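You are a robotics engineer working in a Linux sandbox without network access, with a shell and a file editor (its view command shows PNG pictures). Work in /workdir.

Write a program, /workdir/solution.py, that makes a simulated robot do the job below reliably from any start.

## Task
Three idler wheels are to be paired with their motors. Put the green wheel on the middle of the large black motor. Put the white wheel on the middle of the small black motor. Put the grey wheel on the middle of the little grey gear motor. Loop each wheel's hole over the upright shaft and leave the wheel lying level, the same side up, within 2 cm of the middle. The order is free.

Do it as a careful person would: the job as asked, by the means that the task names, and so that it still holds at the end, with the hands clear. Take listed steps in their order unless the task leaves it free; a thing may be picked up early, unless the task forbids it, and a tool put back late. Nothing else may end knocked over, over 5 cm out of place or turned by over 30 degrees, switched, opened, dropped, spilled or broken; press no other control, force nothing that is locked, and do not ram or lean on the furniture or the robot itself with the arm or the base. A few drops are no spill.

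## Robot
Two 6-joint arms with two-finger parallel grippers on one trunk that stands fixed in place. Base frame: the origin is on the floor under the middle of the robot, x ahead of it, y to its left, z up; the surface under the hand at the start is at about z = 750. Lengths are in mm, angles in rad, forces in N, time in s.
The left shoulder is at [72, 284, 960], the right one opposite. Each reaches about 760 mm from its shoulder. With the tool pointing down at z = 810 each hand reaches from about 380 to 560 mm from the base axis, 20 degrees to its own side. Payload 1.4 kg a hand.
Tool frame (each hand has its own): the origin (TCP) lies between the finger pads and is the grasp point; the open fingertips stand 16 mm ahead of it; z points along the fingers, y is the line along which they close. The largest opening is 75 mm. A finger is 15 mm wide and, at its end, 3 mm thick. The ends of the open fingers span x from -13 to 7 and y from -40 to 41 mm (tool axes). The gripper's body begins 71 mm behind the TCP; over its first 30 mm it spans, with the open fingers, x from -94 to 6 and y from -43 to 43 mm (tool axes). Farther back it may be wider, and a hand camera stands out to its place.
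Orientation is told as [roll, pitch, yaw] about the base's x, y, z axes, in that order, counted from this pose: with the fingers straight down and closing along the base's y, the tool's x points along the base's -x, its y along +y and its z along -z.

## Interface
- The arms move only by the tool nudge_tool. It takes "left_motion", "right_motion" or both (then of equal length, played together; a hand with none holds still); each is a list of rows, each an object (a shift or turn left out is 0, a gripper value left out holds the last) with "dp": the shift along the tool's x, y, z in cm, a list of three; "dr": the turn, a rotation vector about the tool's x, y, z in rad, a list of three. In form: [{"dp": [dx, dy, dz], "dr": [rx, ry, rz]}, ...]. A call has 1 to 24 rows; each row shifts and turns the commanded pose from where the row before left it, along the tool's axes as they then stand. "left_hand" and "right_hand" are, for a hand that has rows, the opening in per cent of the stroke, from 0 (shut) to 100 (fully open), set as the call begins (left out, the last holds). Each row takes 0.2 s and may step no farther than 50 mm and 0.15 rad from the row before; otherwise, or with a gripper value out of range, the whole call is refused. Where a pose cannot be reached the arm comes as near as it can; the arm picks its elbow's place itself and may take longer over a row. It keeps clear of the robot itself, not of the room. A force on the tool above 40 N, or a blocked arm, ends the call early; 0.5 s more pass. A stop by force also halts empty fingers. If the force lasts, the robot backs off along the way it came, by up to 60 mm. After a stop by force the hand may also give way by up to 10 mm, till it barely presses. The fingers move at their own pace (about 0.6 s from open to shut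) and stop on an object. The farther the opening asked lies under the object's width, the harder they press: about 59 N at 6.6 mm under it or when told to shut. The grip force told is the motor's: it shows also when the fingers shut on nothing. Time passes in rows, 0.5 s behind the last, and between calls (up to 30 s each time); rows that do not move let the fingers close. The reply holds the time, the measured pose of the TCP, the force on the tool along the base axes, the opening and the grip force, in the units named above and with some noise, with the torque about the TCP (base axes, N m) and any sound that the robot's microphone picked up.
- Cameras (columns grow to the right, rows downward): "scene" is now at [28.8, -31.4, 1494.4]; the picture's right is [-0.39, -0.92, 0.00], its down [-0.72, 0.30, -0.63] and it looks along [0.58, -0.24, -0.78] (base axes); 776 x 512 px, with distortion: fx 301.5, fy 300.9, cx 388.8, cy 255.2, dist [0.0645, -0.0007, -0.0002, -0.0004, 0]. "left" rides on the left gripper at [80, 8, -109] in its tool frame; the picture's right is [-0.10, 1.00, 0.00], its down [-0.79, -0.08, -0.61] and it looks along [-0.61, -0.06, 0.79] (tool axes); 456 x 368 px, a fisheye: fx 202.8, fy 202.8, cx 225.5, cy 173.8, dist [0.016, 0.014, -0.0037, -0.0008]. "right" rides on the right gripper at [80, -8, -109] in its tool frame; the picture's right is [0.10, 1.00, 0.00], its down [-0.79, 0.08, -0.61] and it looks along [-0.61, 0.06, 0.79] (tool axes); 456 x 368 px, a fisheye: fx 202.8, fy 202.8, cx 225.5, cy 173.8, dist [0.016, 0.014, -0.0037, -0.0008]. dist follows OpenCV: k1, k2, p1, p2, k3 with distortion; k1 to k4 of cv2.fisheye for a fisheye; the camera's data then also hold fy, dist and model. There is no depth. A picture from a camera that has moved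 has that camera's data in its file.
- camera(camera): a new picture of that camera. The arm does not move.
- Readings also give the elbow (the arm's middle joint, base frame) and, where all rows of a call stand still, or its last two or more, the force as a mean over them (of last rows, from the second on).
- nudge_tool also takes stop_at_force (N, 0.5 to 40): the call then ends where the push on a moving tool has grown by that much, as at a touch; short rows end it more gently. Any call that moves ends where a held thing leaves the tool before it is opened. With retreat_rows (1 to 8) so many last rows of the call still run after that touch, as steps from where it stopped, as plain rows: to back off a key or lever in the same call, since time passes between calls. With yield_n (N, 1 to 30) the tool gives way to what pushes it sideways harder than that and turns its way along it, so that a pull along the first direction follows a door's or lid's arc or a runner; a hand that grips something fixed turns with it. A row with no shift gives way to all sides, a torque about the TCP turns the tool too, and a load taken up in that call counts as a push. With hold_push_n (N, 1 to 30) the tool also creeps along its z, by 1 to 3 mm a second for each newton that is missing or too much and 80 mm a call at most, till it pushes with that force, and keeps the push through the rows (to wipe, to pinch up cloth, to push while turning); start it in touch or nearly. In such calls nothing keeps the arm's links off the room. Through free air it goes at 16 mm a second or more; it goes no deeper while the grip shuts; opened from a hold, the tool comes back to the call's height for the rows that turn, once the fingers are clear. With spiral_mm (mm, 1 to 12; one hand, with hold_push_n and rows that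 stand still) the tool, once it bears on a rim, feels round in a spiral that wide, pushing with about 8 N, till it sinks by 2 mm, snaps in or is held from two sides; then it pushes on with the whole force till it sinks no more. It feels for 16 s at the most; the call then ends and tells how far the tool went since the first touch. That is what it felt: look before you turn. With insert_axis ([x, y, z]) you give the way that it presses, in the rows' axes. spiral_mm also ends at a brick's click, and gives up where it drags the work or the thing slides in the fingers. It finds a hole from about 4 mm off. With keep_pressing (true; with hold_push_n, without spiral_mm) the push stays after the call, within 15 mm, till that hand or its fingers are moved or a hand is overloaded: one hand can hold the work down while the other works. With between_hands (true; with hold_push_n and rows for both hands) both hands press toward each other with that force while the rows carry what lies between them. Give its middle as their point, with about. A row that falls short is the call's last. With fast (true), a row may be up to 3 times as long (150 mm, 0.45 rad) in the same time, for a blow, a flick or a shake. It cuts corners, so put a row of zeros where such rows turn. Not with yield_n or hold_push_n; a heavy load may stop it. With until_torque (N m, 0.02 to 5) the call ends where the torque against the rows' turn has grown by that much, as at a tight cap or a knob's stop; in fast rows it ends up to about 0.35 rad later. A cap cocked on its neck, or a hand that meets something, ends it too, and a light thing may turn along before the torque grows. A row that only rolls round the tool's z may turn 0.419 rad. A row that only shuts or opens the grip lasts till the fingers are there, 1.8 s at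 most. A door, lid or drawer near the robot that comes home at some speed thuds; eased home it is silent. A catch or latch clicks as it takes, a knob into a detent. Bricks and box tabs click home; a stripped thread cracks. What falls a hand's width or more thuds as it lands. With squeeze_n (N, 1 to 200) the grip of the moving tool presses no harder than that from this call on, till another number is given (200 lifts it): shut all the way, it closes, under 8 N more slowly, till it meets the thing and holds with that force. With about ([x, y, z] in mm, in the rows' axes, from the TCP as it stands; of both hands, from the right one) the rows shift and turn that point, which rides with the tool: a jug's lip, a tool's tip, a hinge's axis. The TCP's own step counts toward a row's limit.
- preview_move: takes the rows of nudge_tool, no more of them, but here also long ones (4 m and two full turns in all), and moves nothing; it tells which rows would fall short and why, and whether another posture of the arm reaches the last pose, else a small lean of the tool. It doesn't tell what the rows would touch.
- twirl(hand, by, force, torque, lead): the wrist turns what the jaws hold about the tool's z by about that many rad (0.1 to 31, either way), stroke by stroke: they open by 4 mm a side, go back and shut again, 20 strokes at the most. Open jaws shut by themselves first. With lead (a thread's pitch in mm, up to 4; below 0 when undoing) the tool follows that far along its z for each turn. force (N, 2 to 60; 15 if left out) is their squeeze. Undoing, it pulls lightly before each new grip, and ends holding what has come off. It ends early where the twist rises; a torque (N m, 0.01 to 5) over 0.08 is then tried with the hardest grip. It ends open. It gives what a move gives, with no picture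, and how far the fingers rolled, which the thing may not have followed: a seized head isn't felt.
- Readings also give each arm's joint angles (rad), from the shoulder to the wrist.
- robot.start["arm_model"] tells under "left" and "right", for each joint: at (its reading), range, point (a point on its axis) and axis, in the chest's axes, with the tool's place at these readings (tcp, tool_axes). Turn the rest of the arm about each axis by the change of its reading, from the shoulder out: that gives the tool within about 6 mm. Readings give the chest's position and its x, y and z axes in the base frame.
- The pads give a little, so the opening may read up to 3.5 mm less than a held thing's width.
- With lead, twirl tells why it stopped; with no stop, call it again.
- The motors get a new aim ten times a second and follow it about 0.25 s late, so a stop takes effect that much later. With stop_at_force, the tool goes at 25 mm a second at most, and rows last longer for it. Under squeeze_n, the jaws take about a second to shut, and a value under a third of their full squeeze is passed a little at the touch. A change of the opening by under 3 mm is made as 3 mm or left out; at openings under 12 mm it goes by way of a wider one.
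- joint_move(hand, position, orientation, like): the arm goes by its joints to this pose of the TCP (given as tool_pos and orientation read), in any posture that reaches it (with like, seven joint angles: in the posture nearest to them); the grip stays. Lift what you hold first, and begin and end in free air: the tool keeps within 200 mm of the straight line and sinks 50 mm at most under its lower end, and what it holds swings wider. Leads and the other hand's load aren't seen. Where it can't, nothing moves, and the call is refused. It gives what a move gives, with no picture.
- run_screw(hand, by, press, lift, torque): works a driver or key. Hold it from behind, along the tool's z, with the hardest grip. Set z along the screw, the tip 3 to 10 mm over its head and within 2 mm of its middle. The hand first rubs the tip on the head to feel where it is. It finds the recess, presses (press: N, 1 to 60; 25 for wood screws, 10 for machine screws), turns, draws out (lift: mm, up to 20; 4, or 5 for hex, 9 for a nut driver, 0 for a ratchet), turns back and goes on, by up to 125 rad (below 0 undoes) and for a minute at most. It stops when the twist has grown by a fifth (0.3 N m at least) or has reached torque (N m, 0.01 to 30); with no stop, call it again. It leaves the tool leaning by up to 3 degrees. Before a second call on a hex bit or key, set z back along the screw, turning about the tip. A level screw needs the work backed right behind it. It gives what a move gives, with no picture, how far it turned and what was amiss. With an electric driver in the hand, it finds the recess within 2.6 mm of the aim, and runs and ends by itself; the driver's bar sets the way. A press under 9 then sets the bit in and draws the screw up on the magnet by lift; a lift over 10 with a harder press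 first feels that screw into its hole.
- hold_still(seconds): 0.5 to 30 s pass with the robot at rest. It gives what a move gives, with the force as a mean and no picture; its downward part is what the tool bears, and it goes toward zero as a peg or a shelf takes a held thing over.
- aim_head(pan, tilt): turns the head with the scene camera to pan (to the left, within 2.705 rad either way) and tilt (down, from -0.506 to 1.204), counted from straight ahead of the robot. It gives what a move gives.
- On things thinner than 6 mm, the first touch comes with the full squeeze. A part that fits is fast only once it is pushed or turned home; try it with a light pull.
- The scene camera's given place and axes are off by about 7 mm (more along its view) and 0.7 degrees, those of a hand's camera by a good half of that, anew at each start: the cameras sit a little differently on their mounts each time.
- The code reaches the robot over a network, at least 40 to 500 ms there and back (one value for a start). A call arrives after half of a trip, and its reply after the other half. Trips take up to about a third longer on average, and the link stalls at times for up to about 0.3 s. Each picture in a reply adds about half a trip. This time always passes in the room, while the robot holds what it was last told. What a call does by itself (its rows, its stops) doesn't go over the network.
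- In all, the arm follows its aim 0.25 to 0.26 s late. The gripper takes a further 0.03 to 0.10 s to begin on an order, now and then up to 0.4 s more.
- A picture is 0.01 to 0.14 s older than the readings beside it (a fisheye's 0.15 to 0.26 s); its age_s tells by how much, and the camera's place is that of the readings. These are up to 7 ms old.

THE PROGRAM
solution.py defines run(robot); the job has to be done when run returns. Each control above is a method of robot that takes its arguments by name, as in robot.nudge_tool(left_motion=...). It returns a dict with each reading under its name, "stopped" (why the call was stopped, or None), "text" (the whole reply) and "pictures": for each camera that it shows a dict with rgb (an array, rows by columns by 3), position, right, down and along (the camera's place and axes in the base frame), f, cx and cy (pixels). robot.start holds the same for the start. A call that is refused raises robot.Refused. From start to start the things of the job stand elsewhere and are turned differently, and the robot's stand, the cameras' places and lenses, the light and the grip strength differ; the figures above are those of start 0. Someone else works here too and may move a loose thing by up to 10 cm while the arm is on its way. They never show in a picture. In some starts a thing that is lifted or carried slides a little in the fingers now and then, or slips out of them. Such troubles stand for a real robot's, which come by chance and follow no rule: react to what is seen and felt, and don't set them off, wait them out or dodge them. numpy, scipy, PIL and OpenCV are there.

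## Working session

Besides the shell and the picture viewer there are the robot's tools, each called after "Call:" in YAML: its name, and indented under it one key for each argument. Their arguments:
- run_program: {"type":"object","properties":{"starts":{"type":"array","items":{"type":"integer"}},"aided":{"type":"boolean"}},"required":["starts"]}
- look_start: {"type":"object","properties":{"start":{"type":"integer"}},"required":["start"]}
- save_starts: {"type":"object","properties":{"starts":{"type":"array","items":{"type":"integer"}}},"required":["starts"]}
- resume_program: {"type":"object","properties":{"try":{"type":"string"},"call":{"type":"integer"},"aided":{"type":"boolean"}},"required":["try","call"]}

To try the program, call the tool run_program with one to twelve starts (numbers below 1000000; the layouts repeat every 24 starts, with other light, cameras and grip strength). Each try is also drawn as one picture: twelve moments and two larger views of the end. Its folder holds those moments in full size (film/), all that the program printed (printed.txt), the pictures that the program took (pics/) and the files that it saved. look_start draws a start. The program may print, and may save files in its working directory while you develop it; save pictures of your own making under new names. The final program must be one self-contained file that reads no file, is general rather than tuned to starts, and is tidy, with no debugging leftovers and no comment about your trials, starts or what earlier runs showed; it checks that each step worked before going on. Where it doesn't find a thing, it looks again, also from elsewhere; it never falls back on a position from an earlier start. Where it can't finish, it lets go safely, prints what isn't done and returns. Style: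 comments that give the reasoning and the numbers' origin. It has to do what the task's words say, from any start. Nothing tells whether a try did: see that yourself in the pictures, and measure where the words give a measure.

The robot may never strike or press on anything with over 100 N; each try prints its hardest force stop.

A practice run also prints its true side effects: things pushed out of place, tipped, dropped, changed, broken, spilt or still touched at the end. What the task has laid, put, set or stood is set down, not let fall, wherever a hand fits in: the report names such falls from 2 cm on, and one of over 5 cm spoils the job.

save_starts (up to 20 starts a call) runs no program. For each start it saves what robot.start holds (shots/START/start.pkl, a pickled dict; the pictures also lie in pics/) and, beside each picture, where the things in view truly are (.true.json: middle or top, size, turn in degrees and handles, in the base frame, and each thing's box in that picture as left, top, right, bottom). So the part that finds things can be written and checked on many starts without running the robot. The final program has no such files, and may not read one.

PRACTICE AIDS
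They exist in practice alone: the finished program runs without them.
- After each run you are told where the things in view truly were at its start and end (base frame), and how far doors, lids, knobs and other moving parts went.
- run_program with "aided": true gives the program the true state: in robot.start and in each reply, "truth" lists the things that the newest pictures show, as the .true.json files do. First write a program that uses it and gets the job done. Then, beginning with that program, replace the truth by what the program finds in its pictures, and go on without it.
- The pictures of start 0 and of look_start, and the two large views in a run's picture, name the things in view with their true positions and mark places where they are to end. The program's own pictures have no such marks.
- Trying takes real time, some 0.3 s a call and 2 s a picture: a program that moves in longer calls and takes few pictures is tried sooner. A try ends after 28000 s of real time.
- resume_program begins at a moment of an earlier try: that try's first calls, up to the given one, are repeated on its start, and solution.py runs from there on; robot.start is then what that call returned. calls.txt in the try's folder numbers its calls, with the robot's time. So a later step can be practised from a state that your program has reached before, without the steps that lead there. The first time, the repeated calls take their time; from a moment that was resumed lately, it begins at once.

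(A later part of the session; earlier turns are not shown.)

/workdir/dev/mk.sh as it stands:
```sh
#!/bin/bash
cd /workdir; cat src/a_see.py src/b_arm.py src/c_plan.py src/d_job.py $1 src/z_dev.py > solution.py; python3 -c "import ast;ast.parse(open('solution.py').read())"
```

```bash
cd /workdir && cat src/d_job.py src/z_dev.py
```

```text
# ------------------------------------------------------------------- the job

# A score of Picture.find is the product of four shares; 0.7 in each makes a find.
FOUND = 0.25
MOVED = 140  # how far off a moved thing may show: 10 cm and the cameras' errors
# Pixels that a part may stray in a hand picture over a long move, and over a short step.
FAR, NEAR = 14, 8
HEAD_VIEWS = ((0.0, 0.9), (0.45, 0.85), (-0.45, 0.85))  # pan and tilt
SQUEEZE = 45.0  # N; holds a wheel firmly against a push on its hole


def track(picture, part, pose, reach, **doubts):
    """A part's pose near where it just was; at least half its outline has to show."""
    seen = picture.follow(part, pose, reach, **doubts)
    if seen.quality < 0.5:
        raise OutOfSight(part)
    return seen.pose


class Job:
    def __init__(self, robot):
        self.robot, self.bench = robot, Bench()
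        self.arms = [Arm(robot, "left"), Arm(robot, "right")]
        # The wheel that is held, the stance it was taken at, and its pose in the tool's frame.
        self.wheel = self.taken_at = self.grip = None
        self.stance = None  # the one that an arm has last gone to

    # -- finding the parts

    def head_picture(self, view=None):
        if view:
            self.robot.aim_head(pan=view[0], tilt=view[1])
            self.robot.hold_still(seconds=0.5)  # a picture is older than the readings
        return Picture(self.robot.camera(camera="scene")["pictures"]["scene"])

    def further_views(self):
        """Pictures from elsewhere: the head turned, then from above with each hand."""
        for view in HEAD_VIEWS[1:] + HEAD_VIEWS[:1]:
            yield self.head_picture(view)
        for arm in self.arms:
            for bearing in np.sign(arm.shoulder[1]) * np.array([0.2, -0.3, -0.8]):
                lookout = bearing, SWING_RADIUS, BENCH + 200
                arm.travel(arm.from_shoulder(lookout, grip_pose(0.25).R))
                yield arm.look()
            arm.park()

    def loose_parts(self):
        return [part for part in PARTS if part not in self.bench.finished]

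    def missing_parts(self):
        return [part for part in PARTS if part not in self.bench.places]

    def spot(self, picture, parts, least=FOUND):
        """Poses of those parts that a picture shows; no two parts may share a place."""
        finds = [(score, part, pose) for part in parts
                 for score, pose in picture.find(part, self.bench.reach) if score > least]
        taken = [self.bench.places[part] for part in self.bench.finished]
        poses = {}
        for _, part, pose in sorted(finds, key=lambda find: -find[0]):
            if part not in poses and all(apart(pose.t, place) > 35 for place in taken):
                poses[part] = pose
                taken.append(pose.t)
        return poses

    def note_all(self, picture, parts, least=FOUND):
        poses = self.spot(picture, parts, least)
        for part, pose in poses.items():
            self.bench.note(part, pose)
        return poses

    def park(self):
        for arm in self.arms:
            arm.park()

    def survey(self):
        """Map the bench with the head; look further for what it does not show."""
        self.park()
        overview = self.head_picture(HEAD_VIEWS[0])
        self.check_finished(overview)
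        poses = self.note_all(overview, self.loose_parts())
        if self.missing_parts():
            self.map_obstacles(overview, poses)
            for picture in self.further_views():
                self.note_all(picture, self.missing_parts())
                if not self.missing_parts():
                    break
            # A faint sighting is worth going to, as the hand checks it before it acts.
            self.note_all(overview, self.missing_parts(), FOUND / 2)
            self.robot.aim_head(pan=HEAD_VIEWS[0][0], tilt=HEAD_VIEWS[0][1])
            self.park()
        self.map_obstacles(overview, poses)

    def map_obstacles(self, picture, poses):
        for part, place in self.bench.places.items():
            picture.hide(part, poses.get(part, Pose(np.eye(3), place)))
        self.bench.map_obstacles(picture)

    def check_finished(self, picture):
        """Follow the finished pairs, and reopen one that has come apart."""
        bench = self.bench
        for wheel, motor in MOTOR_OF.items():
            if wheel not in bench.finished:
                continue
            seen = [pose.t for score, pose in picture.find(wheel, bench.reach, motor.seat)
                    if score > FOUND / 2]
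            if any(apart(place, bench.places[wheel]) < 20 for place in seen):
                continue
            if any(score > FOUND for score, _ in picture.find(motor, bench.reach)):
                print(f"The {wheel.name} is no longer on the {motor.name}.")
                bench.finished -= {wheel, motor}
                del bench.places[wheel], bench.places[motor]
            elif seen:
                bench.places[wheel], bench.places[motor] = seen[0], at_height(seen[0], BENCH)

    def find_near(self, picture, part, stance):
        """The part's pose in a hand picture, if it still stands at the stance."""
        found = picture.find(part, Grid(stance.place, MOVED, MOVED))
        # Six degrees of misreading and the head's own error come to 45 mm; it
        # may be more where a part keeps seeming moved.
        doubt = 45 + 20 * len(self.bench.failures_at(stance.place))
        for score, pose in found:
            # Where the head saw it, half the score will do.
            if apart(pose.t, stance.place) < doubt and score > max(FOUND, found[0][0]) / 2:
                return pose
        if found and found[0][0] > FOUND:
            print(f"The {part.name} is not where it was mapped.")
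            self.bench.note(part, found[0][1])
        else:
            del self.bench.places[part]
        return None

    def others_moved(self, ignored):
        """Look with the head whether the parts round about still stand as mapped."""
        moved, places = False, self.bench.places
        mapped = [part for part in self.loose_parts() if part in places]
        for part, pose in self.spot(self.head_picture(), mapped).items():
            if part is not ignored and 30 < apart(pose.t, places[part]) < MOVED:
                print(f"The {part.name} is not where it was mapped.")
                self.bench.note(part, pose)
                moved = True
        return moved

    # -- taking a wheel

    def go_to(self, stance):
        self.stance = stance
        stance.arm.travel(stance.look)

    def reach_round(self, wheel, stance, pose):
        """Lower the open fingers to both sides of the wheel; returns its pose."""
        arm, held_up = stance.arm, 0.0

        def gripping(height):
            frame = heading_frame(pose.t, stance.heading, pose.up)
            return frame @ stance.grip.shifted(height * UP)

        # Short steps at the end: the arm follows each only to a few millimetres.
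        for count, (height, step) in enumerate([(50, 25), (20, 12), (6, 8)] + [(0, 5)] * 5):
            arm.move(gripping(height), step)
            pose = track(arm.look(), wheel, pose, FAR)
            ahead, aside, above = (arm.tool.t - gripping(0).t) @ turn(stance.heading * UP)
            TRACE(pick=[ahead, aside, above])
            # The pads are 15 mm wide, the rim 12 high, the jaws 19 wider than the wheel.
            slack = 1.0 if count < 5 else 1.6
            if abs(ahead) < 3 * slack and abs(aside) < 7 and above < 2.5 * slack:
                return pose
            if height < wheel.height:
                held_up += above - height
            if held_up > 16:  # more than friction explains: a finger stands on something
                break
        raise Setback(f"the fingers did not get round the {wheel.name}")

    def pick(self, wheel, stance):
        arm = stance.arm
        self.go_to(stance)
        pose = self.find_near(arm.look(), wheel, stance)
        if pose is None or self.others_moved(wheel):
            raise Setback(f"the bench has changed on the way to the {wheel.name}")
        pose = self.reach_round(wheel, stance, pose)
        self.wheel, self.taken_at, self.grip = wheel, stance, arm.tool.inverse() @ pose
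        self.grip.t[1] = 0  # the jaws bring it to their middle
        del self.bench.places[wheel]
        arm.set_fingers(0, squeeze_n=SQUEEZE)
        self.look_at_load(arm)

    def look_at_load(self, arm):
        """A hand picture with the held wheel measured anew, as it may slide, and hidden."""
        if not arm.holds_wheel:
            raise Setback(f"the {self.wheel.name} is not in the fingers")
        picture = arm.look()
        pose = track(picture, self.wheel, arm.tool @ self.grip, FAR, tilt_doubt=0.15)
        self.grip = arm.tool.inverse() @ pose
        TRACE(grip=self.grip.t, up=self.grip.up * 100, gap=arm.gap)
        picture.hide(self.wheel, pose)
        return picture

    def holding_at(self, stance, place, up):
        """The tool's pose that has the held wheel's hole at a place, lying as planned."""
        forward = np.cross([0, 1, 0], self.grip.up)
        forward /= length(forward)
        held = Pose(np.c_[forward, np.cross(self.grip.up, forward), self.grip.up], self.grip.t)
        return heading_frame(place, stance.heading, up) @ nose_up(stance.tilt) @ held.inverse()

    # -- putting it on its motor

    def carry_to(self, motor, stance):
        """Bring the wheel before its motor, wherever that now stands;
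        returns the stance and the motor's pose."""
        arm, bench = stance.arm, self.bench
        dearest = max(12, stance.cost + 5)  # beyond this, a new grip is the safer way
        for _ in range(4):
            self.go_to(stance)
            pose = self.find_near(self.look_at_load(arm), motor, stance)
            if pose is None:
                bench.failed.append(stance)
            elif not self.others_moved(motor):
                return stance, pose
            if motor not in bench.places:
                arm.withdraw()
                if not (self.note_all(self.head_picture(), [motor])
                        or self.note_all(self.look_at_load(arm), [motor])):
                    break
            options = bench.stances(arm, motor, bench.places[motor], [stance.pitch], {motor})
            stance = next((s for s in options if s.cost < dearest and s.in_reach), None)
            if stance is None:
                break
        raise Setback(f"the {motor.name} is not to be reached with this grip")

    def at_ease(self, motor, stance, pose):
        """The hand may find a motor 2 cm farther off than planned; more tilt
        then keeps the elbow bent, as far as the camera has room."""
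        tilted = [Stance(stance.arm, motor, stance.place, stance.heading, stance.pitch, tilt)
                  for tilt in TILTS if tilt > stance.tilt]
        options = [stance] + [s for s in tilted if s.camera[2] > BENCH + 35]
        tip = pose @ [motor.shaft_x, 0, motor.height]
        spare = stance.arm.postures([self.holding_at(s, tip, pose.up) for s in options])[1]
        TRACE(spare=spare)
        return options[np.argmax(np.minimum(spare, EASY_REACH))]

    def lower(self, motor, stance, pose, aim):
        """Bring the wheel down the shaft's line, shifted by `aim`, in short steps.

        Returns whether it has reached its seat, and the motor's pose. The force
        reading is too rough for this; a touch shows in that the wheel stays
        behind the command, which presses with about 1.5 N for each millimetre.
        """
        arm, side = stance.arm, turn(stance.heading * UP)[:, 1]
        # A tilted wheel meets the motor's edge before its hole is down.
        down_at = 1.0 + 0.55 * motor.radius * stance.tilt
        pressed, waits, expected = 0.0, 0, 0.0
        for _ in range(30):
            way = pose @ [motor.shaft_x, 0, motor.seat] + aim - (arm.tool @ self.grip).t
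            to_seat = -way @ pose.up
            to_tip = to_seat - (motor.height - motor.seat)
            aside = way + to_seat * pose.up
            at_seat = to_seat < down_at + 4
            touching = at_seat or -4 < to_tip < 2
            pressed = max(pressed + to_seat - expected, 0) if to_tip < 2 else 0.0
            TRACE(aim=length(aim), over=to_tip, left=to_seat, aside=(aside - aim) @ turn(stance.heading * UP), pressed=pressed)
            # 10 N are firm enough at tip or seat; between them friction may take more.
            if to_seat < down_at or pressed > (6.5 if touching else 16):
                return at_seat and length(aside) < 2 * BORE, pose
            # A sideways move in touch would drag the motor along.
            shift = np.zeros(3) if touching else 0.7 * aside
            if to_tip > 9:
                down = min(to_tip - 5, 7)
                # The first joint sticks most; it is eased into line while there is room.
                if to_tip < 24 and abs(aside @ side) > 0.45 * motor.play and waits < 8:
                    down, waits = 0.5, waits + 1
                    shift += 0.4 * np.sign(aside @ side) * side
            elif to_tip > 2 and length(aside) > 0.7 * motor.play:
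                down = 1.5  # always downward, so that no joint has to turn back
            elif to_tip > -4:
                down = max(to_tip, 0) + 3.5
            else:
                down = min(to_seat + 1, 10)
            arm.move(arm.tool.shifted(shift - down * pose.up), 5)
            expected = to_seat - down
            # Close up the wheel hides much of the motor, so earlier pictures have more say.
            tilt_doubt, yaw_doubt = (0.05, 0.3) if to_tip > 22 else (0.01, 0.03)
            pose = track(self.look_at_load(arm), motor, pose, NEAR,
                         height_doubt=1.0, tilt_doubt=tilt_doubt, yaw_doubt=yaw_doubt)
        return False, pose

    def thread(self, motor, stance, pose):
        """Get the wheel over the shaft and onto its seat; returns the motor's pose."""
        arm, stance = stance.arm, self.at_ease(motor, stance, pose)
        inward = -turn(arm.bearing(pose.t) * UP)[:, 0]
        # Pressing lets the soft arm slide outward by a millimetre or two, so it aims short.
        for short in (1.1, 1.9, 0.4, 1.1, 0.0):
            for height, step in ((45, 20), (28, 10)):
                over_shaft = pose @ [motor.shaft_x, 0, motor.height + height]
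                arm.move(self.holding_at(stance, over_shaft, pose.up), step)
                pose = track(self.look_at_load(arm), motor, pose, FAR)
            seated, pose = self.lower(motor, stance, pose, short * inward)
            if seated:
                return pose
            arm.swing_up(45)
        raise Setback(f"the {self.wheel.name} did not go over the shaft")

    def bring_on(self, motor, stance):
        """Carry and thread, and go after a motor that is moved meanwhile; returns its pose."""
        for _ in range(3):
            stance, pose = self.carry_to(motor, stance)
            try:
                return self.thread(motor, stance, pose)
            except Setback as reason:
                if not stance.arm.holds_wheel:
                    return pose  # it has slipped out, perhaps onto its seat
                if not (isinstance(reason, OutOfSight) and reason.part is motor):
                    raise
        raise OutOfSight(motor)

    def let_go(self, arm):
        arm.set_fingers(100)
        self.wheel = None

    def place(self, wheel, stance):
        """Put the held wheel on its motor, and check from above how it lies."""
        motor, arm, bench = MOTOR_OF[wheel], stance.arm, self.bench
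        pose = self.bring_on(motor, stance)
        self.let_go(arm)
        arm.rise(arm.tool.t[2] + 35)
        seat = Pose(pose.R, pose @ [motor.shaft_x, 0, motor.seat])
        lying = seat.inverse() @ track(arm.look(), wheel, seat, FAR, tilt_doubt=0.15)
        TRACE(lying=lying.t, tilt=angle_between(lying.up, UP))
        # The task allows 20 mm, less the hub's offset; on a shaft's tip it would lie 15 higher.
        if length(lying.t[:2]) > 15 or abs(lying.t[2]) > 9 or angle_between(lying.up, UP) > 0.15:
            raise Setback(f"the {wheel.name} does not lie level on the {motor.name}")
        bench.finished |= {wheel, motor}
        bench.places[wheel] = bench.places[motor] + seat.t - pose.t
        print(f"The {wheel.name} lies on the {motor.name}.")

    # -- the whole

    def lay_down(self, arm):
        """Set the held wheel on bare bench, by feel."""
        stance = self.bench.free_spot(arm, self.wheel, self.taken_at.pitch) or self.taken_at
        self.go_to(stance)
        arm.move(self.holding_at(stance, stance.frame @ (30 * UP), UP), 15)
        # At 16 mm a second, 20 rows cover the 30 mm and the arm's misreading.
        arm.send([{}] * 20, hold_push_n=3, insert_axis=(-UP @ arm.tool.R).tolist())
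        self.bench.note(self.wheel, stance.frame)
        self.let_go(arm)

    def free_hands(self):
        for arm in self.arms:
            if self.wheel and arm.holds_wheel:
                self.lay_down(arm)
            elif not arm.is_open:
                self.let_go(arm)

    def next_plan(self):
        """The wheel that is easiest now, with its two stances."""
        bench = self.bench
        plans = [plan for wheel, motor in MOTOR_OF.items()
                 if wheel not in bench.finished and wheel in bench.places and motor in bench.places
                 for plan in bench.plans(self.arms, wheel)]
        for cost, wheel, pick, put in sorted(plans, key=lambda plan: plan[0]):
            # At a cost of 60 the hand would be well inside something.
            if cost < 60 and pick.in_reach and (put is None or put.in_reach):
                return wheel, pick, put
        return None

    def do_round(self):
        """Look the bench over and move one wheel; False when there is none to move."""
        self.free_hands()
        self.survey()
        plan = self.next_plan()
        if plan is None:
            return False
        wheel, pick, put = plan
        TRACE(wheel=wheel.name, arm=pick.arm.side, pitch=pick.pitch, turns=[s.heading - s.arm.bearing(s.place) for s in (pick, put or pick)], tilt=put.tilt if put else -1, cost=[pick.cost, (put or pick).cost], r=[length(s.place[:2] - s.arm.shoulder) for s in (pick, put or pick)])
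        self.pick(wheel, pick)
        if put:
            self.place(wheel, put)
        return True

    def clear_away(self):
        self.free_hands()
        self.park()
        return False

    def repeat(self, step, most):
        """Repeat a step, through setbacks, until it has nothing more to do."""
        for _ in range(most):
            try:
                if not step():
                    return
            except (Setback, self.robot.Refused) as reason:
                print(f"Setback: {reason}.")
                # Whatever went wrong, the next plan should come from another side.
                if self.stance:
                    self.bench.failed.append(self.stance)
                self.stance = None


def run(robot):
    job = Job(robot)
    # Three rounds and a last look do the job; the others are for setbacks.
    job.repeat(job.do_round, 14)
    if job.loose_parts():  # things may have been moved during the last search
        job.repeat(job.do_round, 4)
    job.repeat(job.clear_away, 3)
    for wheel, motor in MOTOR_OF.items():
        if wheel not in job.bench.finished:
            print(f"Not done: the {wheel.name} is not on the {motor.name}.")


# ---- development wrapper
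import pickle, traceback
LOG = []
def TRACE(**k):
    LOG.append(('trace', k, {}))
    with open('trace.txt', 'a') as f:
        f.write(f'{len(LOG)} ' + ' '.join(f'{n}={v if isinstance(v, str) else np.round(v, 2)}' for n, v in k.items()) + '\n')
_print = print
def print(*a):
    _print(*a); TRACE(say=' '.join(map(str, a)))
class Spy:
    def __init__(s, r): s._r = r; s.start = r.start; s.Refused = r.Refused; LOG.append(('start', {}, r.start))
    def __getattr__(s, n):
        def f(**k):
            r = getattr(s._r, n)(**k); LOG.append((n, k, r)); return r
        return f
_run = run
def run(robot):
    try: _run(Spy(robot))
    except Exception: _print(traceback.format_exc()[-900:])
    finally: pickle.dump(LOG, open('log.pkl', 'wb'))
```

```bash
cd /workdir && dev/mk.sh && cat dev/sum.py | head -60 && cat dev/inject.py dev/inject2.py
```

```text
import sys; sys.path.insert(0,'dev')
from ana import *
for run in sys.argv[1:]:
    log=load(run); print('==',run[5:]); line=''
    for i,(n,k,r) in enumerate(log):
        if n!='trace': continue
        if 'wheel' in k: print(f" {i} {k['wheel'][:5]} {k['arm'][0]} p{k['pitch']:.2f} t{k['tilt']} turn{np.round(k['turns'],1)} c{np.round(k['cost'],1)} r{np.round(k['r'])}"); st=0; aims=[]
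        elif 'over' in k:
            st+=1; lastk=k
            if not aims or abs(aims[-1]-k['aim'])>.01: aims.append(k['aim'])
        elif 'lying' in k: print(f"   steps {st} tries {len(aims)} left {lastk['left']:.1f} lying {np.round(k['lying'],1)} tilt {k['tilt']:.2f}")
        elif 'say' in k and 'lies on' not in k['say']: print('  ',i,k['say'][:200])


# ---- dev only: let the wheel fall once while it is carried
_send = Arm.send
DROPS = []
def send(self, rows, **options):
    n = len([1 for x in LOG if x[0] == 'trace' and 'wheel' in x[1]])
    way = sum(length(np.array(r.get('dp', [0, 0, 0]))) for r in rows) * 10
    if self.holds_wheel and not options and way > 120 and len(DROPS) < 2 and n not in DROPS and len(rows) > 5:
        DROPS.append(n)
        k = len(rows) // 2
        _send(self, rows[:k])
        _send(self, [{}] * 3, **{self.side + '_hand': 90})
        _send(self, [{}] * 5, **{self.side + '_hand': 0})
        raise Setback('injected drop')
    _send(self, rows, **options)
Arm.send = send


# ---- dev only: force the rarely used paths
STATE = {'plans': 0, 'lower': 0, 'blind': True}
_plans = Bench.plans
def plans(self, arms, wheel):
    STATE['plans'] += 1
    p = _plans(self, arms, wheel)
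    return [x for x in p if x[3] is None] if STATE['plans'] <= 3 else p
Bench.plans = plans
_lower = Job.lower
def lower(self, motor, stance, pose, aim):
    STATE['lower'] += 1
    if STATE['lower'] == 2:
        _lower(self, motor, stance, pose, aim + 9 * turn(stance.heading * UP)[:, 1] * (motor.play > 2) + 4 * turn(stance.heading * UP)[:, 1] * (motor.play < 2))
        stance.arm.swing_up(45)
        raise Setback('injected miss')
    return _lower(self, motor, stance, pose, aim)
Job.lower = lower
_spot = Job.spot
def spot(self, picture, parts):
    if STATE['blind'] and not picture.fisheye:
        parts = [p for p in parts if p.name != 'gear motor']
    r = _spot(self, picture, parts)
    if any(p.name == 'gear motor' for p in r) and STATE['blind']:
        STATE['blind'] = False; print('hand found gear motor', [np.round(v.t) for v in r.values()])
    return r
Job.spot = spot
```

Call:
run_program:
  starts: [144,145,146,147,148,149]

```text
start 144: the program ran to its end; ended at 272 s after 166 calls; force stops 0; side effects: none; picture: runs/019_start144/film.png
truly, at the start (base frame, mm): green idler wheel middle [578.0, -292.0, 756.0], turned 134.0 degrees; large stepper motor middle [343.0, -439.0, 775.0], turned -86.0 degrees; white idler wheel middle [455.0, -235.0, 756.0], turned -161.0 degrees; small stepper motor marked x middle [655.0, -190.0, 770.0], turned -94.0 degrees; grey idler wheel middle [456.0, -127.0, 756.0], turned 88.0 degrees; small gear motor middle [618.0, 26.0, 763.0], turned 99.0 degrees; boom signal wire middle [535.0, -383.0, 980.0]; large stepper motor shaft middle [343.0, -435.0, 809.0], turned to 0.0 degrees (shut 0.0, open 360.0); brown prototype board middle [350.0, -267.0, 752.0], turned 59.0 degrees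; yellow motor strap middle [348.0, -343.0, 752.0], turned 63.0 degrees; boom servo wire middle [547.0, -388.0, 966.0]; black cable clip middle [334.0, -209.0, 755.0], turned 63.0 degrees; boom forearm middle [517.0, -458.0, 1056.0], turned to 0.0 degrees (shut 0.0, open 25.0); boom video cable middle [581.0, -394.0, 980.0]; boom upper link middle [512.0, -489.0, 987.0], turned to -0.0 degrees (shut 0.0, open 20.0); boom turntable middle [557.0, -399.0, 852.0], turned to -0.0 degrees (shut 0.0, open 20.0)
truly, at the end (base frame, mm): green idler wheel middle [345.0, -434.0, 807.0], turned 179.0 degrees; large stepper motor middle [343.0, -439.0, 775.0], turned -86.0 degrees; white idler wheel middle [656.0, -186.0, 796.0], turned -173.0 degrees; small stepper motor marked x middle [655.0, -190.0, 770.0], turned -94.0 degrees; grey idler wheel middle [616.0, 24.0, 779.0], turned 124.0 degrees; small gear motor middle [618.0, 25.0, 763.0], turned 99.0 degrees; large stepper motor shaft middle [343.0, -435.0, 809.0], turned to -0.0 degrees (shut 0.0, open 360.0); tight bore of the green idler wheel middle [345.0, -434.0, 809.0], slid to 0.0 (shut 0.0, open 5.0); yellow motor strap middle [348.0, -343.0, 752.0], turned 63.0 degrees; boom upper link middle [512.0, -489.0, 987.0], turned to -0.0 degrees (shut 0.0, open 20.0); boom forearm middle [517.0, -458.0, 1056.0], turned to 0.0 degrees (shut 0.0, open 25.0); water bottle middle [310.0, -750.0, 854.0], turned 90.0 degrees; brown prototype board middle [350.0, -267.0, 752.0], turned 59.0 degrees; boom signal wire middle [535.0, -383.0, 980.0]; boom servo wire middle [547.0, -388.0, 966.0]; black cable clip middle [334.0, -209.0, 755.0], turned 63.0 degrees
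truly, parts that move: large stepper motor shaft turns from 0 (shut) to 360 (open) degrees: 0 at the start, 0 to 0 on the way, -0 at the end; boom forearm turns from 0 (shut) to 25 (open) degrees: 0 at the start, 0 to 0 on the way, 0 at the end; boom upper link turns from 0 (shut) to 20 (open) degrees: -0 at the start, -0 to -0 on the way, -0 at the end; boom turntable turns from 0 (shut) to 20 (open) degrees: -0 at the start, -0 to -0 on the way, -0 at the end; gear motor shaft turns from 0 (shut) to 360 (open) degrees: 0 at the start, 0 to 0 on the way, -0 at the end; tight bore of the white idler wheel slides from 0 (shut) to 5 (open) mm: 0 at the start, 0 to 0 on the way, 0 at the end; tight bore of the grey idler wheel slides from 0 (shut) to 5 (open) mm: 0 at the start, 0 to 0 on the way, 0 at the end; shaft of the small stepper motor marked x turns from 0 (shut) to 360 (open) degrees: -0 at the start, -0 to -0 on the way, 0 at the end
The grey wheel lies on the gear motor.
The white wheel lies on the small motor.
The green wheel lies on the large motor.

start 145: the program ran to its end; ended at 216 s after 170 calls; force stops 0; side effects: none; picture: runs/019_start145/film.png
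truly, at the start (base frame, mm): green idler wheel middle [576.0, -126.0, 756.0], turned -7.0 degrees; large stepper motor middle [325.0, 47.0, 775.0], turned 91.0 degrees; white idler wheel middle [467.0, 89.0, 756.0], turned 73.0 degrees; small stepper motor marked x middle [575.0, -48.0, 770.0], turned 46.0 degrees; grey idler wheel middle [522.0, 275.0, 756.0], turned 162.0 degrees; small gear motor middle [673.0, 133.0, 763.0], turned 83.0 degrees; bottle cap middle [360.0, -700.0, 966.0], turned 90.0 degrees; boom upper link middle [562.0, -439.0, 987.0], turned to -0.0 degrees (shut 0.0, open 20.0); water bottle middle [360.0, -700.0, 854.0], turned 90.0 degrees; large stepper motor shaft middle [325.0, 43.0, 809.0], turned to 0.0 degrees (shut 0.0, open 360.0); boom forearm middle [567.0, -408.0, 1056.0], turned to 0.0 degrees (shut 0.0, open 25.0); red link wire middle [617.0, -492.0, 822.0]; boom signal wire middle [585.0, -333.0, 980.0]; boom servo wire middle [597.0, -338.0, 966.0]; black cable clip middle [384.0, 58.0, 755.0], turned 63.0 degrees; black base cable middle [598.0, -435.0, 781.0]
truly, at the end (base frame, mm): green idler wheel middle [324.0, 42.0, 807.0], turned 14.0 degrees; large stepper motor middle [325.0, 48.0, 775.0], turned 91.0 degrees; white idler wheel middle [572.0, -50.0, 796.0], turned 66.0 degrees; small stepper motor marked x middle [575.0, -48.0, 770.0], turned 46.0 degrees; grey idler wheel middle [671.0, 134.0, 779.0], turned 148.0 degrees; small gear motor middle [673.0, 133.0, 763.0], turned 83.0 degrees; bottle cap middle [360.0, -700.0, 966.0], turned 90.0 degrees; water bottle middle [360.0, -700.0, 854.0], turned 90.0 degrees; boom upper link middle [562.0, -439.0, 987.0], turned to -0.0 degrees (shut 0.0, open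 20.0); boom forearm middle [567.0, -408.0, 1056.0], turned to 0.0 degrees (shut 0.0, open 25.0); boom signal wire middle [585.0, -333.0, 980.0]; boom servo wire middle [597.0, -338.0, 966.0]; boom turntable middle [607.0, -349.0, 852.0], turned to -0.0 degrees (shut 0.0, open 20.0); red link wire middle [617.0, -492.0, 822.0]; black base cable middle [598.0, -435.0, 781.0]; boom video cable middle [631.0, -344.0, 980.0]
truly, parts that move: boom upper link turns from 0 (shut) to 20 (open) degrees: -0 at the start, -0 to -0 on the way, -0 at the end; large stepper motor shaft turns from 0 (shut) to 360 (open) degrees: 0 at the start, 0 to 0 on the way, -0 at the end; boom forearm turns from 0 (shut) to 25 (open) degrees: 0 at the start, 0 to 0 on the way, 0 at the end; boom turntable turns from 0 (shut) to 20 (open) degrees: -0 at the start, -0 to -0 on the way, -0 at the end; tight bore of the white idler wheel slides from 0 (shut) to 5 (open) mm: 0 at the start, 0 to 0 on the way, 0 at the end; tight bore of the grey idler wheel slides from 0 (shut) to 5 (open) mm: 0 at the start, 0 to 0 on the way, 0 at the end; gear motor shaft turns from 0 (shut) to 360 (open) degrees: 0 at the start, 0 to 0 on the way, 0 at the end; lens focus ring turns from 0 (shut) to 120 (open) degrees: 0 at the start, 0 to 0 on the way, 0 at the end
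The white wheel lies on the small motor.
The grey wheel lies on the gear motor.
The green wheel lies on the large motor.

start 146: the program ran to its end; ended at 192 s after 172 calls; force stops 0; side effects: none; picture: runs/019_start146/film.png
truly, at the start (base frame, mm): green idler wheel middle [456.0, -265.0, 756.0], turned -8.0 degrees; large stepper motor middle [367.0, -276.0, 775.0], turned 164.0 degrees; white idler wheel middle [408.0, -85.0, 756.0], turned -11.0 degrees; small stepper motor marked x middle [585.0, -86.0, 770.0], turned -155.0 degrees; grey idler wheel middle [421.0, 163.0, 756.0], turned 171.0 degrees; small gear motor middle [520.0, 108.0, 763.0], turned -27.0 degrees; large stepper motor shaft middle [371.0, -277.0, 809.0], turned to 0.0 degrees (shut 0.0, open 360.0); yellow motor strap middle [348.0, -206.0, 752.0], turned 63.0 degrees; brown prototype board middle [350.0, -130.0, 752.0], turned 59.0 degrees; tight bore of the white idler wheel middle [408.0, -85.0, 758.0], slid to 0.0 (shut 0.0, open 5.0); black cable clip middle [334.0, -72.0, 755.0], turned 63.0 degrees; tight bore of the green idler wheel middle [456.0, -265.0, 758.0], slid to 0.0 (shut 0.0, open 5.0); boom signal wire middle [535.0, -333.0, 980.0]; boom servo wire middle [547.0, -338.0, 966.0]; tight bore of the grey idler wheel middle [421.0, 163.0, 758.0], slid to 0.0 (shut 0.0, open 5.0); boom turntable middle [557.0, -349.0, 852.0], turned to -0.0 degrees (shut 0.0, open 20.0)
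truly, at the end (base frame, mm): green idler wheel middle [371.0, -278.0, 807.0], turned 21.0 degrees; large stepper motor middle [367.0, -276.0, 775.0], turned 164.0 degrees; white idler wheel middle [590.0, -86.0, 796.0], turned -20.0 degrees; small stepper motor marked x middle [585.0, -86.0, 770.0], turned -156.0 degrees; grey idler wheel middle [521.0, 109.0, 779.0], turned 168.0 degrees; small gear motor middle [520.0, 108.0, 763.0], turned -27.0 degrees; water bottle middle [310.0, -700.0, 854.0], turned 90.0 degrees; tight bore of the green idler wheel middle [371.0, -278.0, 809.0], slid to 0.0 (shut 0.0, open 5.0); large stepper motor shaft middle [371.0, -277.0, 809.0], turned to -0.0 degrees (shut 0.0, open 360.0); boom upper link middle [512.0, -439.0, 987.0], turned to -0.0 degrees (shut 0.0, open 20.0); boom forearm middle [517.0, -408.0, 1056.0], turned to 0.0 degrees (shut 0.0, open 25.0); boom signal wire middle [535.0, -333.0, 980.0]; boom servo wire middle [547.0, -338.0, 966.0]; yellow motor strap middle [348.0, -206.0, 752.0], turned 63.0 degrees; boom turntable middle [557.0, -349.0, 852.0], turned to -0.0 degrees (shut 0.0, open 20.0); red link wire middle [567.0, -492.0, 822.0]
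truly, parts that move: large stepper motor shaft turns from 0 (shut) to 360 (open) degrees: 0 at the start, 0 to 0 on the way, -0 at the end; tight bore of the white idler wheel slides from 0 (shut) to 5 (open) mm: 0 at the start, 0 to 0 on the way, 0 at the end; tight bore of the green idler wheel slides from 0 (shut) to 5 (open) mm: 0 at the start, 0 to 0 on the way, 0 at the end; tight bore of the grey idler wheel slides from 0 (shut) to 5 (open) mm: 0 at the start, 0 to 0 on the way, 0 at the end; boom turntable turns from 0 (shut) to 20 (open) degrees: -0 at the start, -0 to -0 on the way, -0 at the end; boom upper link turns from 0 (shut) to 20 (open) degrees: -0 at the start, -0 to -0 on the way, -0 at the end; boom forearm turns from 0 (shut) to 25 (open) degrees: 0 at the start, 0 to 0 on the way, 0 at the end; gear motor shaft turns from 0 (shut) to 360 (open) degrees: 0 at the start, 0 to 0 on the way, -0 at the end
The grey wheel lies on the gear motor.
The white wheel lies on the small motor.
The green wheel lies on the large motor.

start 147: the program ran to its end; ended at 229 s after 187 calls; force stops 0; side effects: none; picture: runs/019_start147/film.png
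truly, at the start (base frame, mm): green idler wheel middle [617.0, 306.0, 756.0], turned 21.0 degrees; large stepper motor middle [567.0, 135.0, 775.0], turned 23.0 degrees; white idler wheel middle [402.0, 416.0, 756.0], turned 23.0 degrees; small stepper motor marked x middle [539.0, 400.0, 770.0], turned -30.0 degrees; grey idler wheel middle [242.0, 369.0, 756.0], turned 5.0 degrees; small gear motor middle [489.0, 535.0, 763.0], turned -81.0 degrees; tight bore of the grey idler wheel middle [242.0, 369.0, 758.0], slid to 0.0 (shut 0.0, open 5.0); black cable clip middle [386.0, 228.0, 755.0], turned 108.0 degrees; brown prototype board middle [438.0, 198.0, 752.0], turned 104.0 degrees; yellow motor strap middle [491.0, 143.0, 752.0], turned 108.0 degrees; lens focus ring middle [706.0, 385.0, 1041.0], turned to 0.0 degrees (shut 0.0, open 120.0); camera head middle [712.0, 339.0, 1034.0], turned to 0.0 degrees (shut 0.0, open 40.0); boom signal wire middle [684.0, 213.0, 980.0]; boom servo wire middle [697.0, 218.0, 966.0]; camera head lead middle [735.0, 293.0, 1010.0]; boom video cable middle [725.0, 238.0, 980.0]
truly, at the end (base frame, mm): green idler wheel middle [562.0, 134.0, 807.0], turned 16.0 degrees; large stepper motor middle [567.0, 135.0, 775.0], turned 23.0 degrees; white idler wheel middle [534.0, 403.0, 796.0], turned 16.0 degrees; small stepper motor marked x middle [539.0, 400.0, 770.0], turned -30.0 degrees; grey idler wheel middle [491.0, 536.0, 779.0], turned -45.0 degrees; small gear motor middle [489.0, 535.0, 763.0], turned -81.0 degrees; gear motor shaft middle [491.0, 536.0, 783.0], turned to -0.0 degrees (shut 0.0, open 360.0); tight bore of the grey idler wheel middle [491.0, 536.0, 782.0], slid to 0.0 (shut 0.0, open 5.0);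 black cable clip middle [386.0, 228.0, 755.0], turned 108.0 degrees; shaft of the small stepper motor marked x middle [535.0, 402.0, 800.0], turned to -0.0 degrees (shut 0.0, open 360.0); tight bore of the white idler wheel middle [534.0, 403.0, 798.0], slid to 0.0 (shut 0.0, open 5.0); brown prototype board middle [438.0, 198.0, 752.0], turned 104.0 degrees
truly, parts that move: tight bore of the grey idler wheel slides from 0 (shut) to 5 (open) mm: 0 at the start, 0 to 0 on the way, 0 at the end; lens focus ring turns from 0 (shut) to 120 (open) degrees: 0 at the start, 0 to 0 on the way, 0 at the end; camera head turns from 0 (shut) to 40 (open) degrees: 0 at the start, 0 to 0 on the way, 0 at the end; press lever turns from 0 (shut) to 125 (open) degrees: -0 at the start, -0 to -0 on the way, -0 at the end; press ram slides from 0 (shut) to 34 (open) mm: 0 at the start, 0 to 0 on the way, 0 at the end; gear motor shaft turns from 0 (shut) to 360 (open) degrees: 0 at the start, 0 to 0 on the way, -0 at the end; boom turntable turns from 0 (shut) to 20 (open) degrees: -0 at the start, -0 to -0 on the way, -0 at the end; tight bore of the white idler wheel slides from 0 (shut) to 5 (open) mm: 0 at the start, 0 to 0 on the way, 0 at the end
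The white wheel lies on the small motor.
The green wheel lies on the large motor.
The grey wheel lies on the gear motor.

start 148: the program ran to its end; ended at 246 s after 201 calls; force stops 0; side effects: none; picture: runs/019_start148/film.png
truly, at the start (base frame, mm): green idler wheel middle [622.0, -296.0, 756.0], turned -91.0 degrees; large stepper motor middle [377.0, -355.0, 775.0], turned -36.0 degrees; white idler wheel middle [407.0, -88.0, 756.0], turned -67.0 degrees; small stepper motor marked x middle [611.0, -185.0, 770.0], turned 28.0 degrees; grey idler wheel middle [580.0, 77.0, 756.0], turned -152.0 degrees; small gear motor middle [674.0, -1.0, 763.0], turned 15.0 degrees; tight bore of the white idler wheel middle [407.0, -88.0, 758.0], slid to 0.0 (shut 0.0, open 5.0); large stepper motor shaft middle [373.0, -352.0, 809.0], turned to 0.0 degrees (shut 0.0, open 360.0); black cable clip middle [434.0, -187.0, 755.0], turned 63.0 degrees; brown prototype board middle [450.0, -245.0, 752.0], turned 59.0 degrees; yellow motor strap middle [448.0, -321.0, 752.0], turned 63.0 degrees; boom signal wire middle [635.0, -383.0, 980.0]; boom servo wire middle [647.0, -388.0, 966.0]; boom forearm middle [617.0, -458.0, 1056.0], turned to 0.0 degrees (shut 0.0, open 25.0); gear motor shaft middle [674.0, 1.0, 783.0], turned to 0.0 degrees (shut 0.0, open 360.0); boom upper link middle [612.0, -489.0, 987.0], turned to -0.0 degrees (shut 0.0, open 20.0)
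truly, at the end (base frame, mm): green idler wheel middle [374.0, -351.0, 807.0], turned -60.0 degrees; large stepper motor middle [377.0, -355.0, 775.0], turned -36.0 degrees; white idler wheel middle [605.0, -186.0, 796.0], turned -83.0 degrees; small stepper motor marked x middle [611.0, -185.0, 770.0], turned 28.0 degrees; grey idler wheel middle [678.0, 2.0, 779.0], turned -163.0 degrees; small gear motor middle [678.0, 0.0, 763.0], turned 15.0 degrees; large stepper motor shaft middle [373.0, -352.0, 809.0], turned to 0.0 degrees (shut 0.0, open 360.0); tight bore of the green idler wheel middle [374.0, -351.0, 809.0], slid to 0.0 (shut 0.0, open 5.0); yellow motor strap middle [448.0, -321.0, 752.0], turned 63.0 degrees; water bottle middle [410.0, -750.0, 854.0], turned 90.0 degrees; brown prototype board middle [450.0, -245.0, 752.0], turned 59.0 degrees; boom upper link middle [612.0, -489.0, 987.0], turned to -0.0 degrees (shut 0.0, open 20.0); boom forearm middle [617.0, -458.0, 1056.0], turned to 0.0 degrees (shut 0.0, open 25.0); black cable clip middle [434.0, -187.0, 755.0], turned 63.0 degrees; boom signal wire middle [635.0, -383.0, 980.0]
truly, parts that move: tight bore of the white idler wheel slides from 0 (shut) to 5 (open) mm: 0 at the start, 0 to 0 on the way, 0 at the end; large stepper motor shaft turns from 0 (shut) to 360 (open) degrees: 0 at the start, 0 to 0 on the way, 0 at the end; boom forearm turns from 0 (shut) to 25 (open) degrees: 0 at the start, 0 to 0 on the way, 0 at the end; gear motor shaft turns from 0 (shut) to 360 (open) degrees: 0 at the start, 0 to 0 on the way, -0 at the end; boom upper link turns from 0 (shut) to 20 (open) degrees: -0 at the start, -0 to -0 on the way, -0 at the end; boom turntable turns from 0 (shut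) to 20 (open) degrees: -0 at the start, -0 to -0 on the way, -0 at the end; camera head turns from 0 (shut) to 40 (open) degrees: 0 at the start, 0 to 0 on the way, 0 at the end; shaft of the small stepper motor marked x turns from 0 (shut) to 360 (open) degrees: -0 at the start, -0 to -0 on the way, 0 at the end
Setback: the white wheel is not where it just was.
The white wheel lies on the small motor.
The green wheel lies on the large motor.
The grey wheel lies on the gear motor.

start 149: the program ran to its end; ended at 243 s after 204 calls; force stops 0; side effects: none; picture: runs/019_start149/film.png
truly, at the start (base frame, mm): green idler wheel middle [482.0, -32.0, 756.0], turned -23.0 degrees; large stepper motor middle [329.0, 44.0, 775.0], turned -20.0 degrees; white idler wheel middle [515.0, 207.0, 756.0], turned 137.0 degrees; small stepper motor marked x middle [607.0, 219.0, 770.0], turned 52.0 degrees; grey idler wheel middle [512.0, 480.0, 756.0], turned 127.0 degrees; small gear motor middle [598.0, 296.0, 763.0], turned 90.0 degrees; boom upper link middle [562.0, -439.0, 987.0], turned to -0.0 degrees (shut 0.0, open 20.0); boom forearm middle [567.0, -408.0, 1056.0], turned to 0.0 degrees (shut 0.0, open 25.0); boom signal wire middle [585.0, -333.0, 980.0]; boom servo wire middle [597.0, -338.0, 966.0]; boom turntable middle [607.0, -349.0, 852.0], turned to -0.0 degrees (shut 0.0, open 20.0); black cable clip middle [384.0, 143.0, 755.0], turned 63.0 degrees; boom video cable middle [631.0, -344.0, 980.0]; large stepper motor shaft middle [325.0, 46.0, 809.0], turned to 0.0 degrees (shut 0.0, open 360.0); bottle cap middle [360.0, -700.0, 966.0], turned 90.0 degrees; short grey cable middle [605.0, -411.0, 812.0]
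truly, at the end (base frame, mm): green idler wheel middle [326.0, 47.0, 807.0], turned -30.0 degrees; large stepper motor middle [329.0, 44.0, 775.0], turned -20.0 degrees; white idler wheel middle [604.0, 216.0, 796.0], turned 126.0 degrees; small stepper motor marked x middle [607.0, 219.0, 770.0], turned 51.0 degrees; grey idler wheel middle [601.0, 295.0, 779.0], turned 61.0 degrees; small gear motor middle [602.0, 295.0, 763.0], turned 89.0 degrees; bottle cap middle [360.0, -700.0, 966.0], turned 90.0 degrees; water bottle middle [360.0, -700.0, 854.0], turned 90.0 degrees; boom upper link middle [562.0, -439.0, 987.0], turned to -0.0 degrees (shut 0.0, open 20.0); boom forearm middle [567.0, -408.0, 1056.0], turned to 0.0 degrees (shut 0.0, open 25.0); boom signal wire middle [585.0, -333.0, 980.0]; boom servo wire middle [597.0, -338.0, 966.0]; black cable clip middle [384.0, 143.0, 755.0], turned 63.0 degrees; boom turntable middle [607.0, -349.0, 852.0], turned to -0.0 degrees (shut 0.0, open 20.0); black base cable middle [598.0, -435.0, 781.0]; red link wire middle [617.0, -492.0, 822.0]
truly, parts that move: boom upper link turns from 0 (shut) to 20 (open) degrees: -0 at the start, -0 to -0 on the way, -0 at the end; boom forearm turns from 0 (shut) to 25 (open) degrees: 0 at the start, 0 to 0 on the way, 0 at the end; boom turntable turns from 0 (shut) to 20 (open) degrees: -0 at the start, -0 to -0 on the way, -0 at the end; large stepper motor shaft turns from 0 (shut) to 360 (open) degrees: 0 at the start, 0 to 0 on the way, 0 at the end; tight bore of the grey idler wheel slides from 0 (shut) to 5 (open) mm: 0 at the start, 0 to 0 on the way, 0 at the end; gear motor shaft turns from 0 (shut) to 360 (open) degrees: 0 at the start, 0 to 0 on the way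, -0 at the end; tight bore of the green idler wheel slides from 0 (shut) to 5 (open) mm: 0 at the start, 0 to 0 on the way, 0 at the end; tight bore of the white idler wheel slides from 0 (shut) to 5 (open) mm: 0 at the start, 0 to 0 on the way, 0 at the end
The white wheel lies on the small motor.
The green wheel lies on the large motor.
The grey wheel lies on the gear motor.
```

```bash
cd /workdir && python3 dev/sum.py runs/019*; cat dev/calls.py; cat dev/ana.py | head -40
```

```text
== 019_start144
 11 grey  l p0.80 t0.0 turn[-0.2  0. ] c[0.6 1.1] r[585. 624.]
   steps 8 tries 1 left 0.7 lying [2.2 2.  1. ] tilt 0.01
 92 white r p0.80 t0.08 turn[ 0.  -0.2] c[0.5 3.6] r[398. 603.]
   steps 8 tries 1 left 1.0 lying [2.  1.6 0.8] tilt 0.01
 173 green r p0.80 t0.0 turn[-1.2  0. ] c[6.7 0.4] r[517. 314.]
   steps 7 tries 1 left 0.7 lying [4.2 1.1 0.6] tilt 0.01
== 019_start145
 10 white l p0.72 t0.0 turn[0. 0.] c[0.  0.1] r[450. 608.]
   steps 9 tries 1 left 0.1 lying [ 0.9 -0.5  1. ] tilt 0.01
 94 grey  l p0.80 t0.0 turn[0. 0.] c[0.5 1.4] r[459. 631.]
   steps 8 tries 1 left 0.7 lying [0.2 0.7 2.4] tilt 0.03
 175 green r p0.72 t0.0 turn[0.5 0.2] c[2.4 0.5] r[552. 445.]
   steps 8 tries 1 left 0.2 lying [-2.5  5.4 -0.6] tilt 0.01
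== 019_start146
 8 grey  l p0.56 t0.0 turn[0. 0.] c[0. 0.] r[398. 509.]
   steps 12 tries 1 left 0.9 lying [ 0.6 -2.1  2. ] tilt 0.01
 104 white r p0.64 t0.0 turn[0. 0.] c[0. 0.] r[432. 592.]
   steps 9 tries 1 left 0.6 lying [ 1.3 -3.8  1.1] tilt 0.01
 189 green r p0.32 t0.0 turn[-0.5  0. ] c[6.  0.6] r[418. 333.]
   steps 7 tries 1 left 0.4 lying [-0.7 -1.   1. ] tilt 0.01
== 019_start147
 11 white l p0.64 t0.0 turn[0. 0.] c[0. 0.] r[355. 476.]
   steps 8 tries 1 left 0.4 lying [ 1.6 -1.2 -0.1] tilt 0.01
 92 green l p0.80 t0.0 turn[-0.2  0. ] c[1.  0.3] r[547. 520.]
   steps 8 tries 1 left 0.2 lying [ 1.2 -0.5  1.3] tilt 0.01
 173 grey  l p0.56 t0.0 turn[1. 0.] c[2.3 0. ] r[188. 478.]
   steps 17 tries 1 left 1.8 lying [-0.3  1.   2.6] tilt 0.01
== 019_start148
 10 white r p0.56 t0.0 turn[0. 0.] c[0. 0.] r[403. 558.]
   20 Setback: the white wheel is not where it just was.
 33 white r p0.56 t0.0 turn[0. 0.] c[0. 0.] r[466. 559.]
   steps 9 tries 1 left -0.2 lying [-0.3  1.1  1.6] tilt 0.01
 118 green r p0.64 t0.0 turn[-0.8  0. ] c[3.4 0. ] r[563. 319.]
   steps 8 tries 1 left 0.6 lying [ 1.8 -1.1  1. ] tilt 0.01
 197 grey  r p0.80 t0.08 turn[0. 0.] c[0.5 7.4] r[639. 684.]
   steps 14 tries 1 left 4.8 lying [ 1.8 -1.3  3.3] tilt 0.02
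== 019_start149
 8 white l p0.56 t0.0 turn[ 0.  -0.2] c[0.  0.1] r[439. 524.]
   steps 9 tries 1 left 0.4 lying [ 1.6 -2.9 -0.3] tilt 0.02
 93 green l p0.56 t0.0 turn[-0.2 -0.2] c[0.1 0.1] r[508. 339.]
   steps 8 tries 1 left -0.2 lying [ 1.2 -1.8  0.8] tilt 0.01
 174 grey  l p0.64 t0.0 turn[ 0.  -0.8] c[0.1 1.3] r[473. 516.]
   steps 24 tries 2 left 1.2 lying [-1.3  0.2  2.2] tilt 0.01
import sys; sys.path.insert(0,'dev')
from ana import *
log=load(sys.argv[1]); a,b=int(sys.argv[2]),int(sys.argv[3])
for i,(n,k,r) in enumerate(log[a:b],a):
    if n=='trace': print(i,'   ',' '.join(f'{x}={v if isinstance(v,str) else np.round(v,1)}' for x,v in k.items())[:150]); continue
    if n=='nudge_tool':
        s='left' if 'left_motion' in k else 'right'
        print(i,s[0],len(k[s+'_motion']),'pos',np.round(r[s+'_tool_pos']),'F',np.round(r[s+'_ft_force']),'gap',r[s+'_finger_gap'],(r['stopped'] or '')[:30])
    elif n=='camera': print(i,'cam',k['camera'])
import sys; sys.path.insert(0,'dev')
from tfind import *
exec(open('src/b_arm.py').read())
MOT={w.name:m for w,m in MOTOR_OF.items()}
def load(run): return pickle.load(open(run+'/log.pkl','rb'))
def shaft_xy(tr,mname):
    T={t['name']:t for t in tr}
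    for n,t in T.items():
        if 'shaft' in n and n.split()[0]==mname.split()[0]: return np.array(t['pivot'][:2])
    t=[t for t in tr if NAME.get(t['name'])==mname]
    return (truepose(t[0])@[P[mname].shaft_x,0,0])[:2] if t else None
def threads(run):
    log=load(run); last=None; out=[]
    for i,(n,k,r) in enumerate(log):
        if 'left_tool_pos' in r: last=r
        if n=='camera': pic=r
        if n=='trace' and 'wheel' in k: w=k['wheel']; side=k['arm']
        if n=='trace' and 'over' in k:
            tr=pic.get('truth',[]); tw=[t for t in tr if NAME.get(t['name'])==w]; s=shaft_xy(tr,MOT[w].name)
            a=np.array(Rotation.from_euler('xyz',last[side+'_orientation']).as_matrix()[:,1]); hd=np.arctan2(-a[0],a[1])
            true=np.r_[(np.r_[s-tw[0]['centre'][:2],0]@turn(hd*UP))[:2],tw[0]['centre'][2]-756-MOT[w].seat] if tw and s is not None else np.full(3,np.nan)
            out.append((i,w,side,k,true,pic))
    return out
if __name__=='__main__':
  for run in sys.argv[1:]:
    g={}
    for i,w,side,k,true,pic in threads(run): g.setdefault((w,side,'hi' if k['over']>15 else 'lo'),[]).append(np.r_[k['aside'][:2],k['left']]-true)
    for key,v in g.items(): print(run[5:],key,len(v),np.nanmean(v,0),np.nanstd(v,0))
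```

```bash
cd /workdir && python3 dev/calls.py runs/019_start148 8 45; ls runs/019_start148/pics | head -20
```

```text
10     wheel=white wheel arm=right pitch=0.6 turns=[0. 0.] tilt=0.0 cost=[0. 0.] r=[403.1 558. ]
11 r 18 pos [ 334. -137.  889.] F [-0. -2.  2.] gap 74.9 
12 r 3 pos [ 368. -123.  876.] F [-5. -2. -0.] gap 74.9 
13 cam right
14 cam scene
15 r 5 pos [409. -89. 819.] F [-5. -4.  1.] gap 74.9 
16 cam right
17     pick=[-10.6   1.3  46.1]
18 r 4 pos [419. -82. 797.] F [-2. -0.  2.] gap 74.9 
19 cam right
20     say=Setback: the white wheel is not where it just was.
21 r 3 pos [415. -84. 816.] F [-0.  1. -2.] gap 74.9 
22 r 2 pos [416. -84. 824.] F [-0. -1. -3.] gap 74.9 
23 r 3 pos [402. -94. 883.] F [ 0.  0. -2.] gap 74.9 
24 r 4 pos [ 337. -134.  886.] F [2. 3. 1.] gap 74.9 
25 r 4 pos [ 333. -135.  925.] F [ 0. -1. -2.] gap 74.9 
26 r 2 pos [ 333. -135.  930.] F [-0. -1. -2.] gap 74.9 
27 r 20 pos [ 199. -470.  978.] F [-2.  4. -3.] gap 74.9 
30 cam scene
33     wheel=white wheel arm=right pitch=0.6 turns=[0. 0.] tilt=0.0 cost=[0. 0.] r=[465.9 559.2]
34 r 18 pos [ 348. -155.  895.] F [ 1. -1.  2.] gap 74.9 
35 r 4 pos [ 431. -106.  876.] F [-4. -3. -1.] gap 74.9 
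36 cam right
37 cam scene
38 r 5 pos [468. -74. 819.] F [-6. -5.  2.] gap 74.9 
39 cam right
40     pick=[-2.  -5.3 50. ]
41 r 4 pos [471. -65. 792.] F [ 1. -2.  2.] gap 74.9 
42 cam right
43     pick=[ 6.2  0.6 22.9]
44 r 4 pos [465. -69. 776.] F [0. 0. 2.] gap 74.9 
000_left.json
000_left.png
000_right.json
000_right.png
000_scene.json
000_scene.png
009_scene.json
009_scene.png
016_right.json
016_right.png
017_scene.json
017_scene.png
019_right.json
019_right.png
022_right.json
022_right.png
034_scene.json
034_scene.png
041_right.json
041_right.png
```

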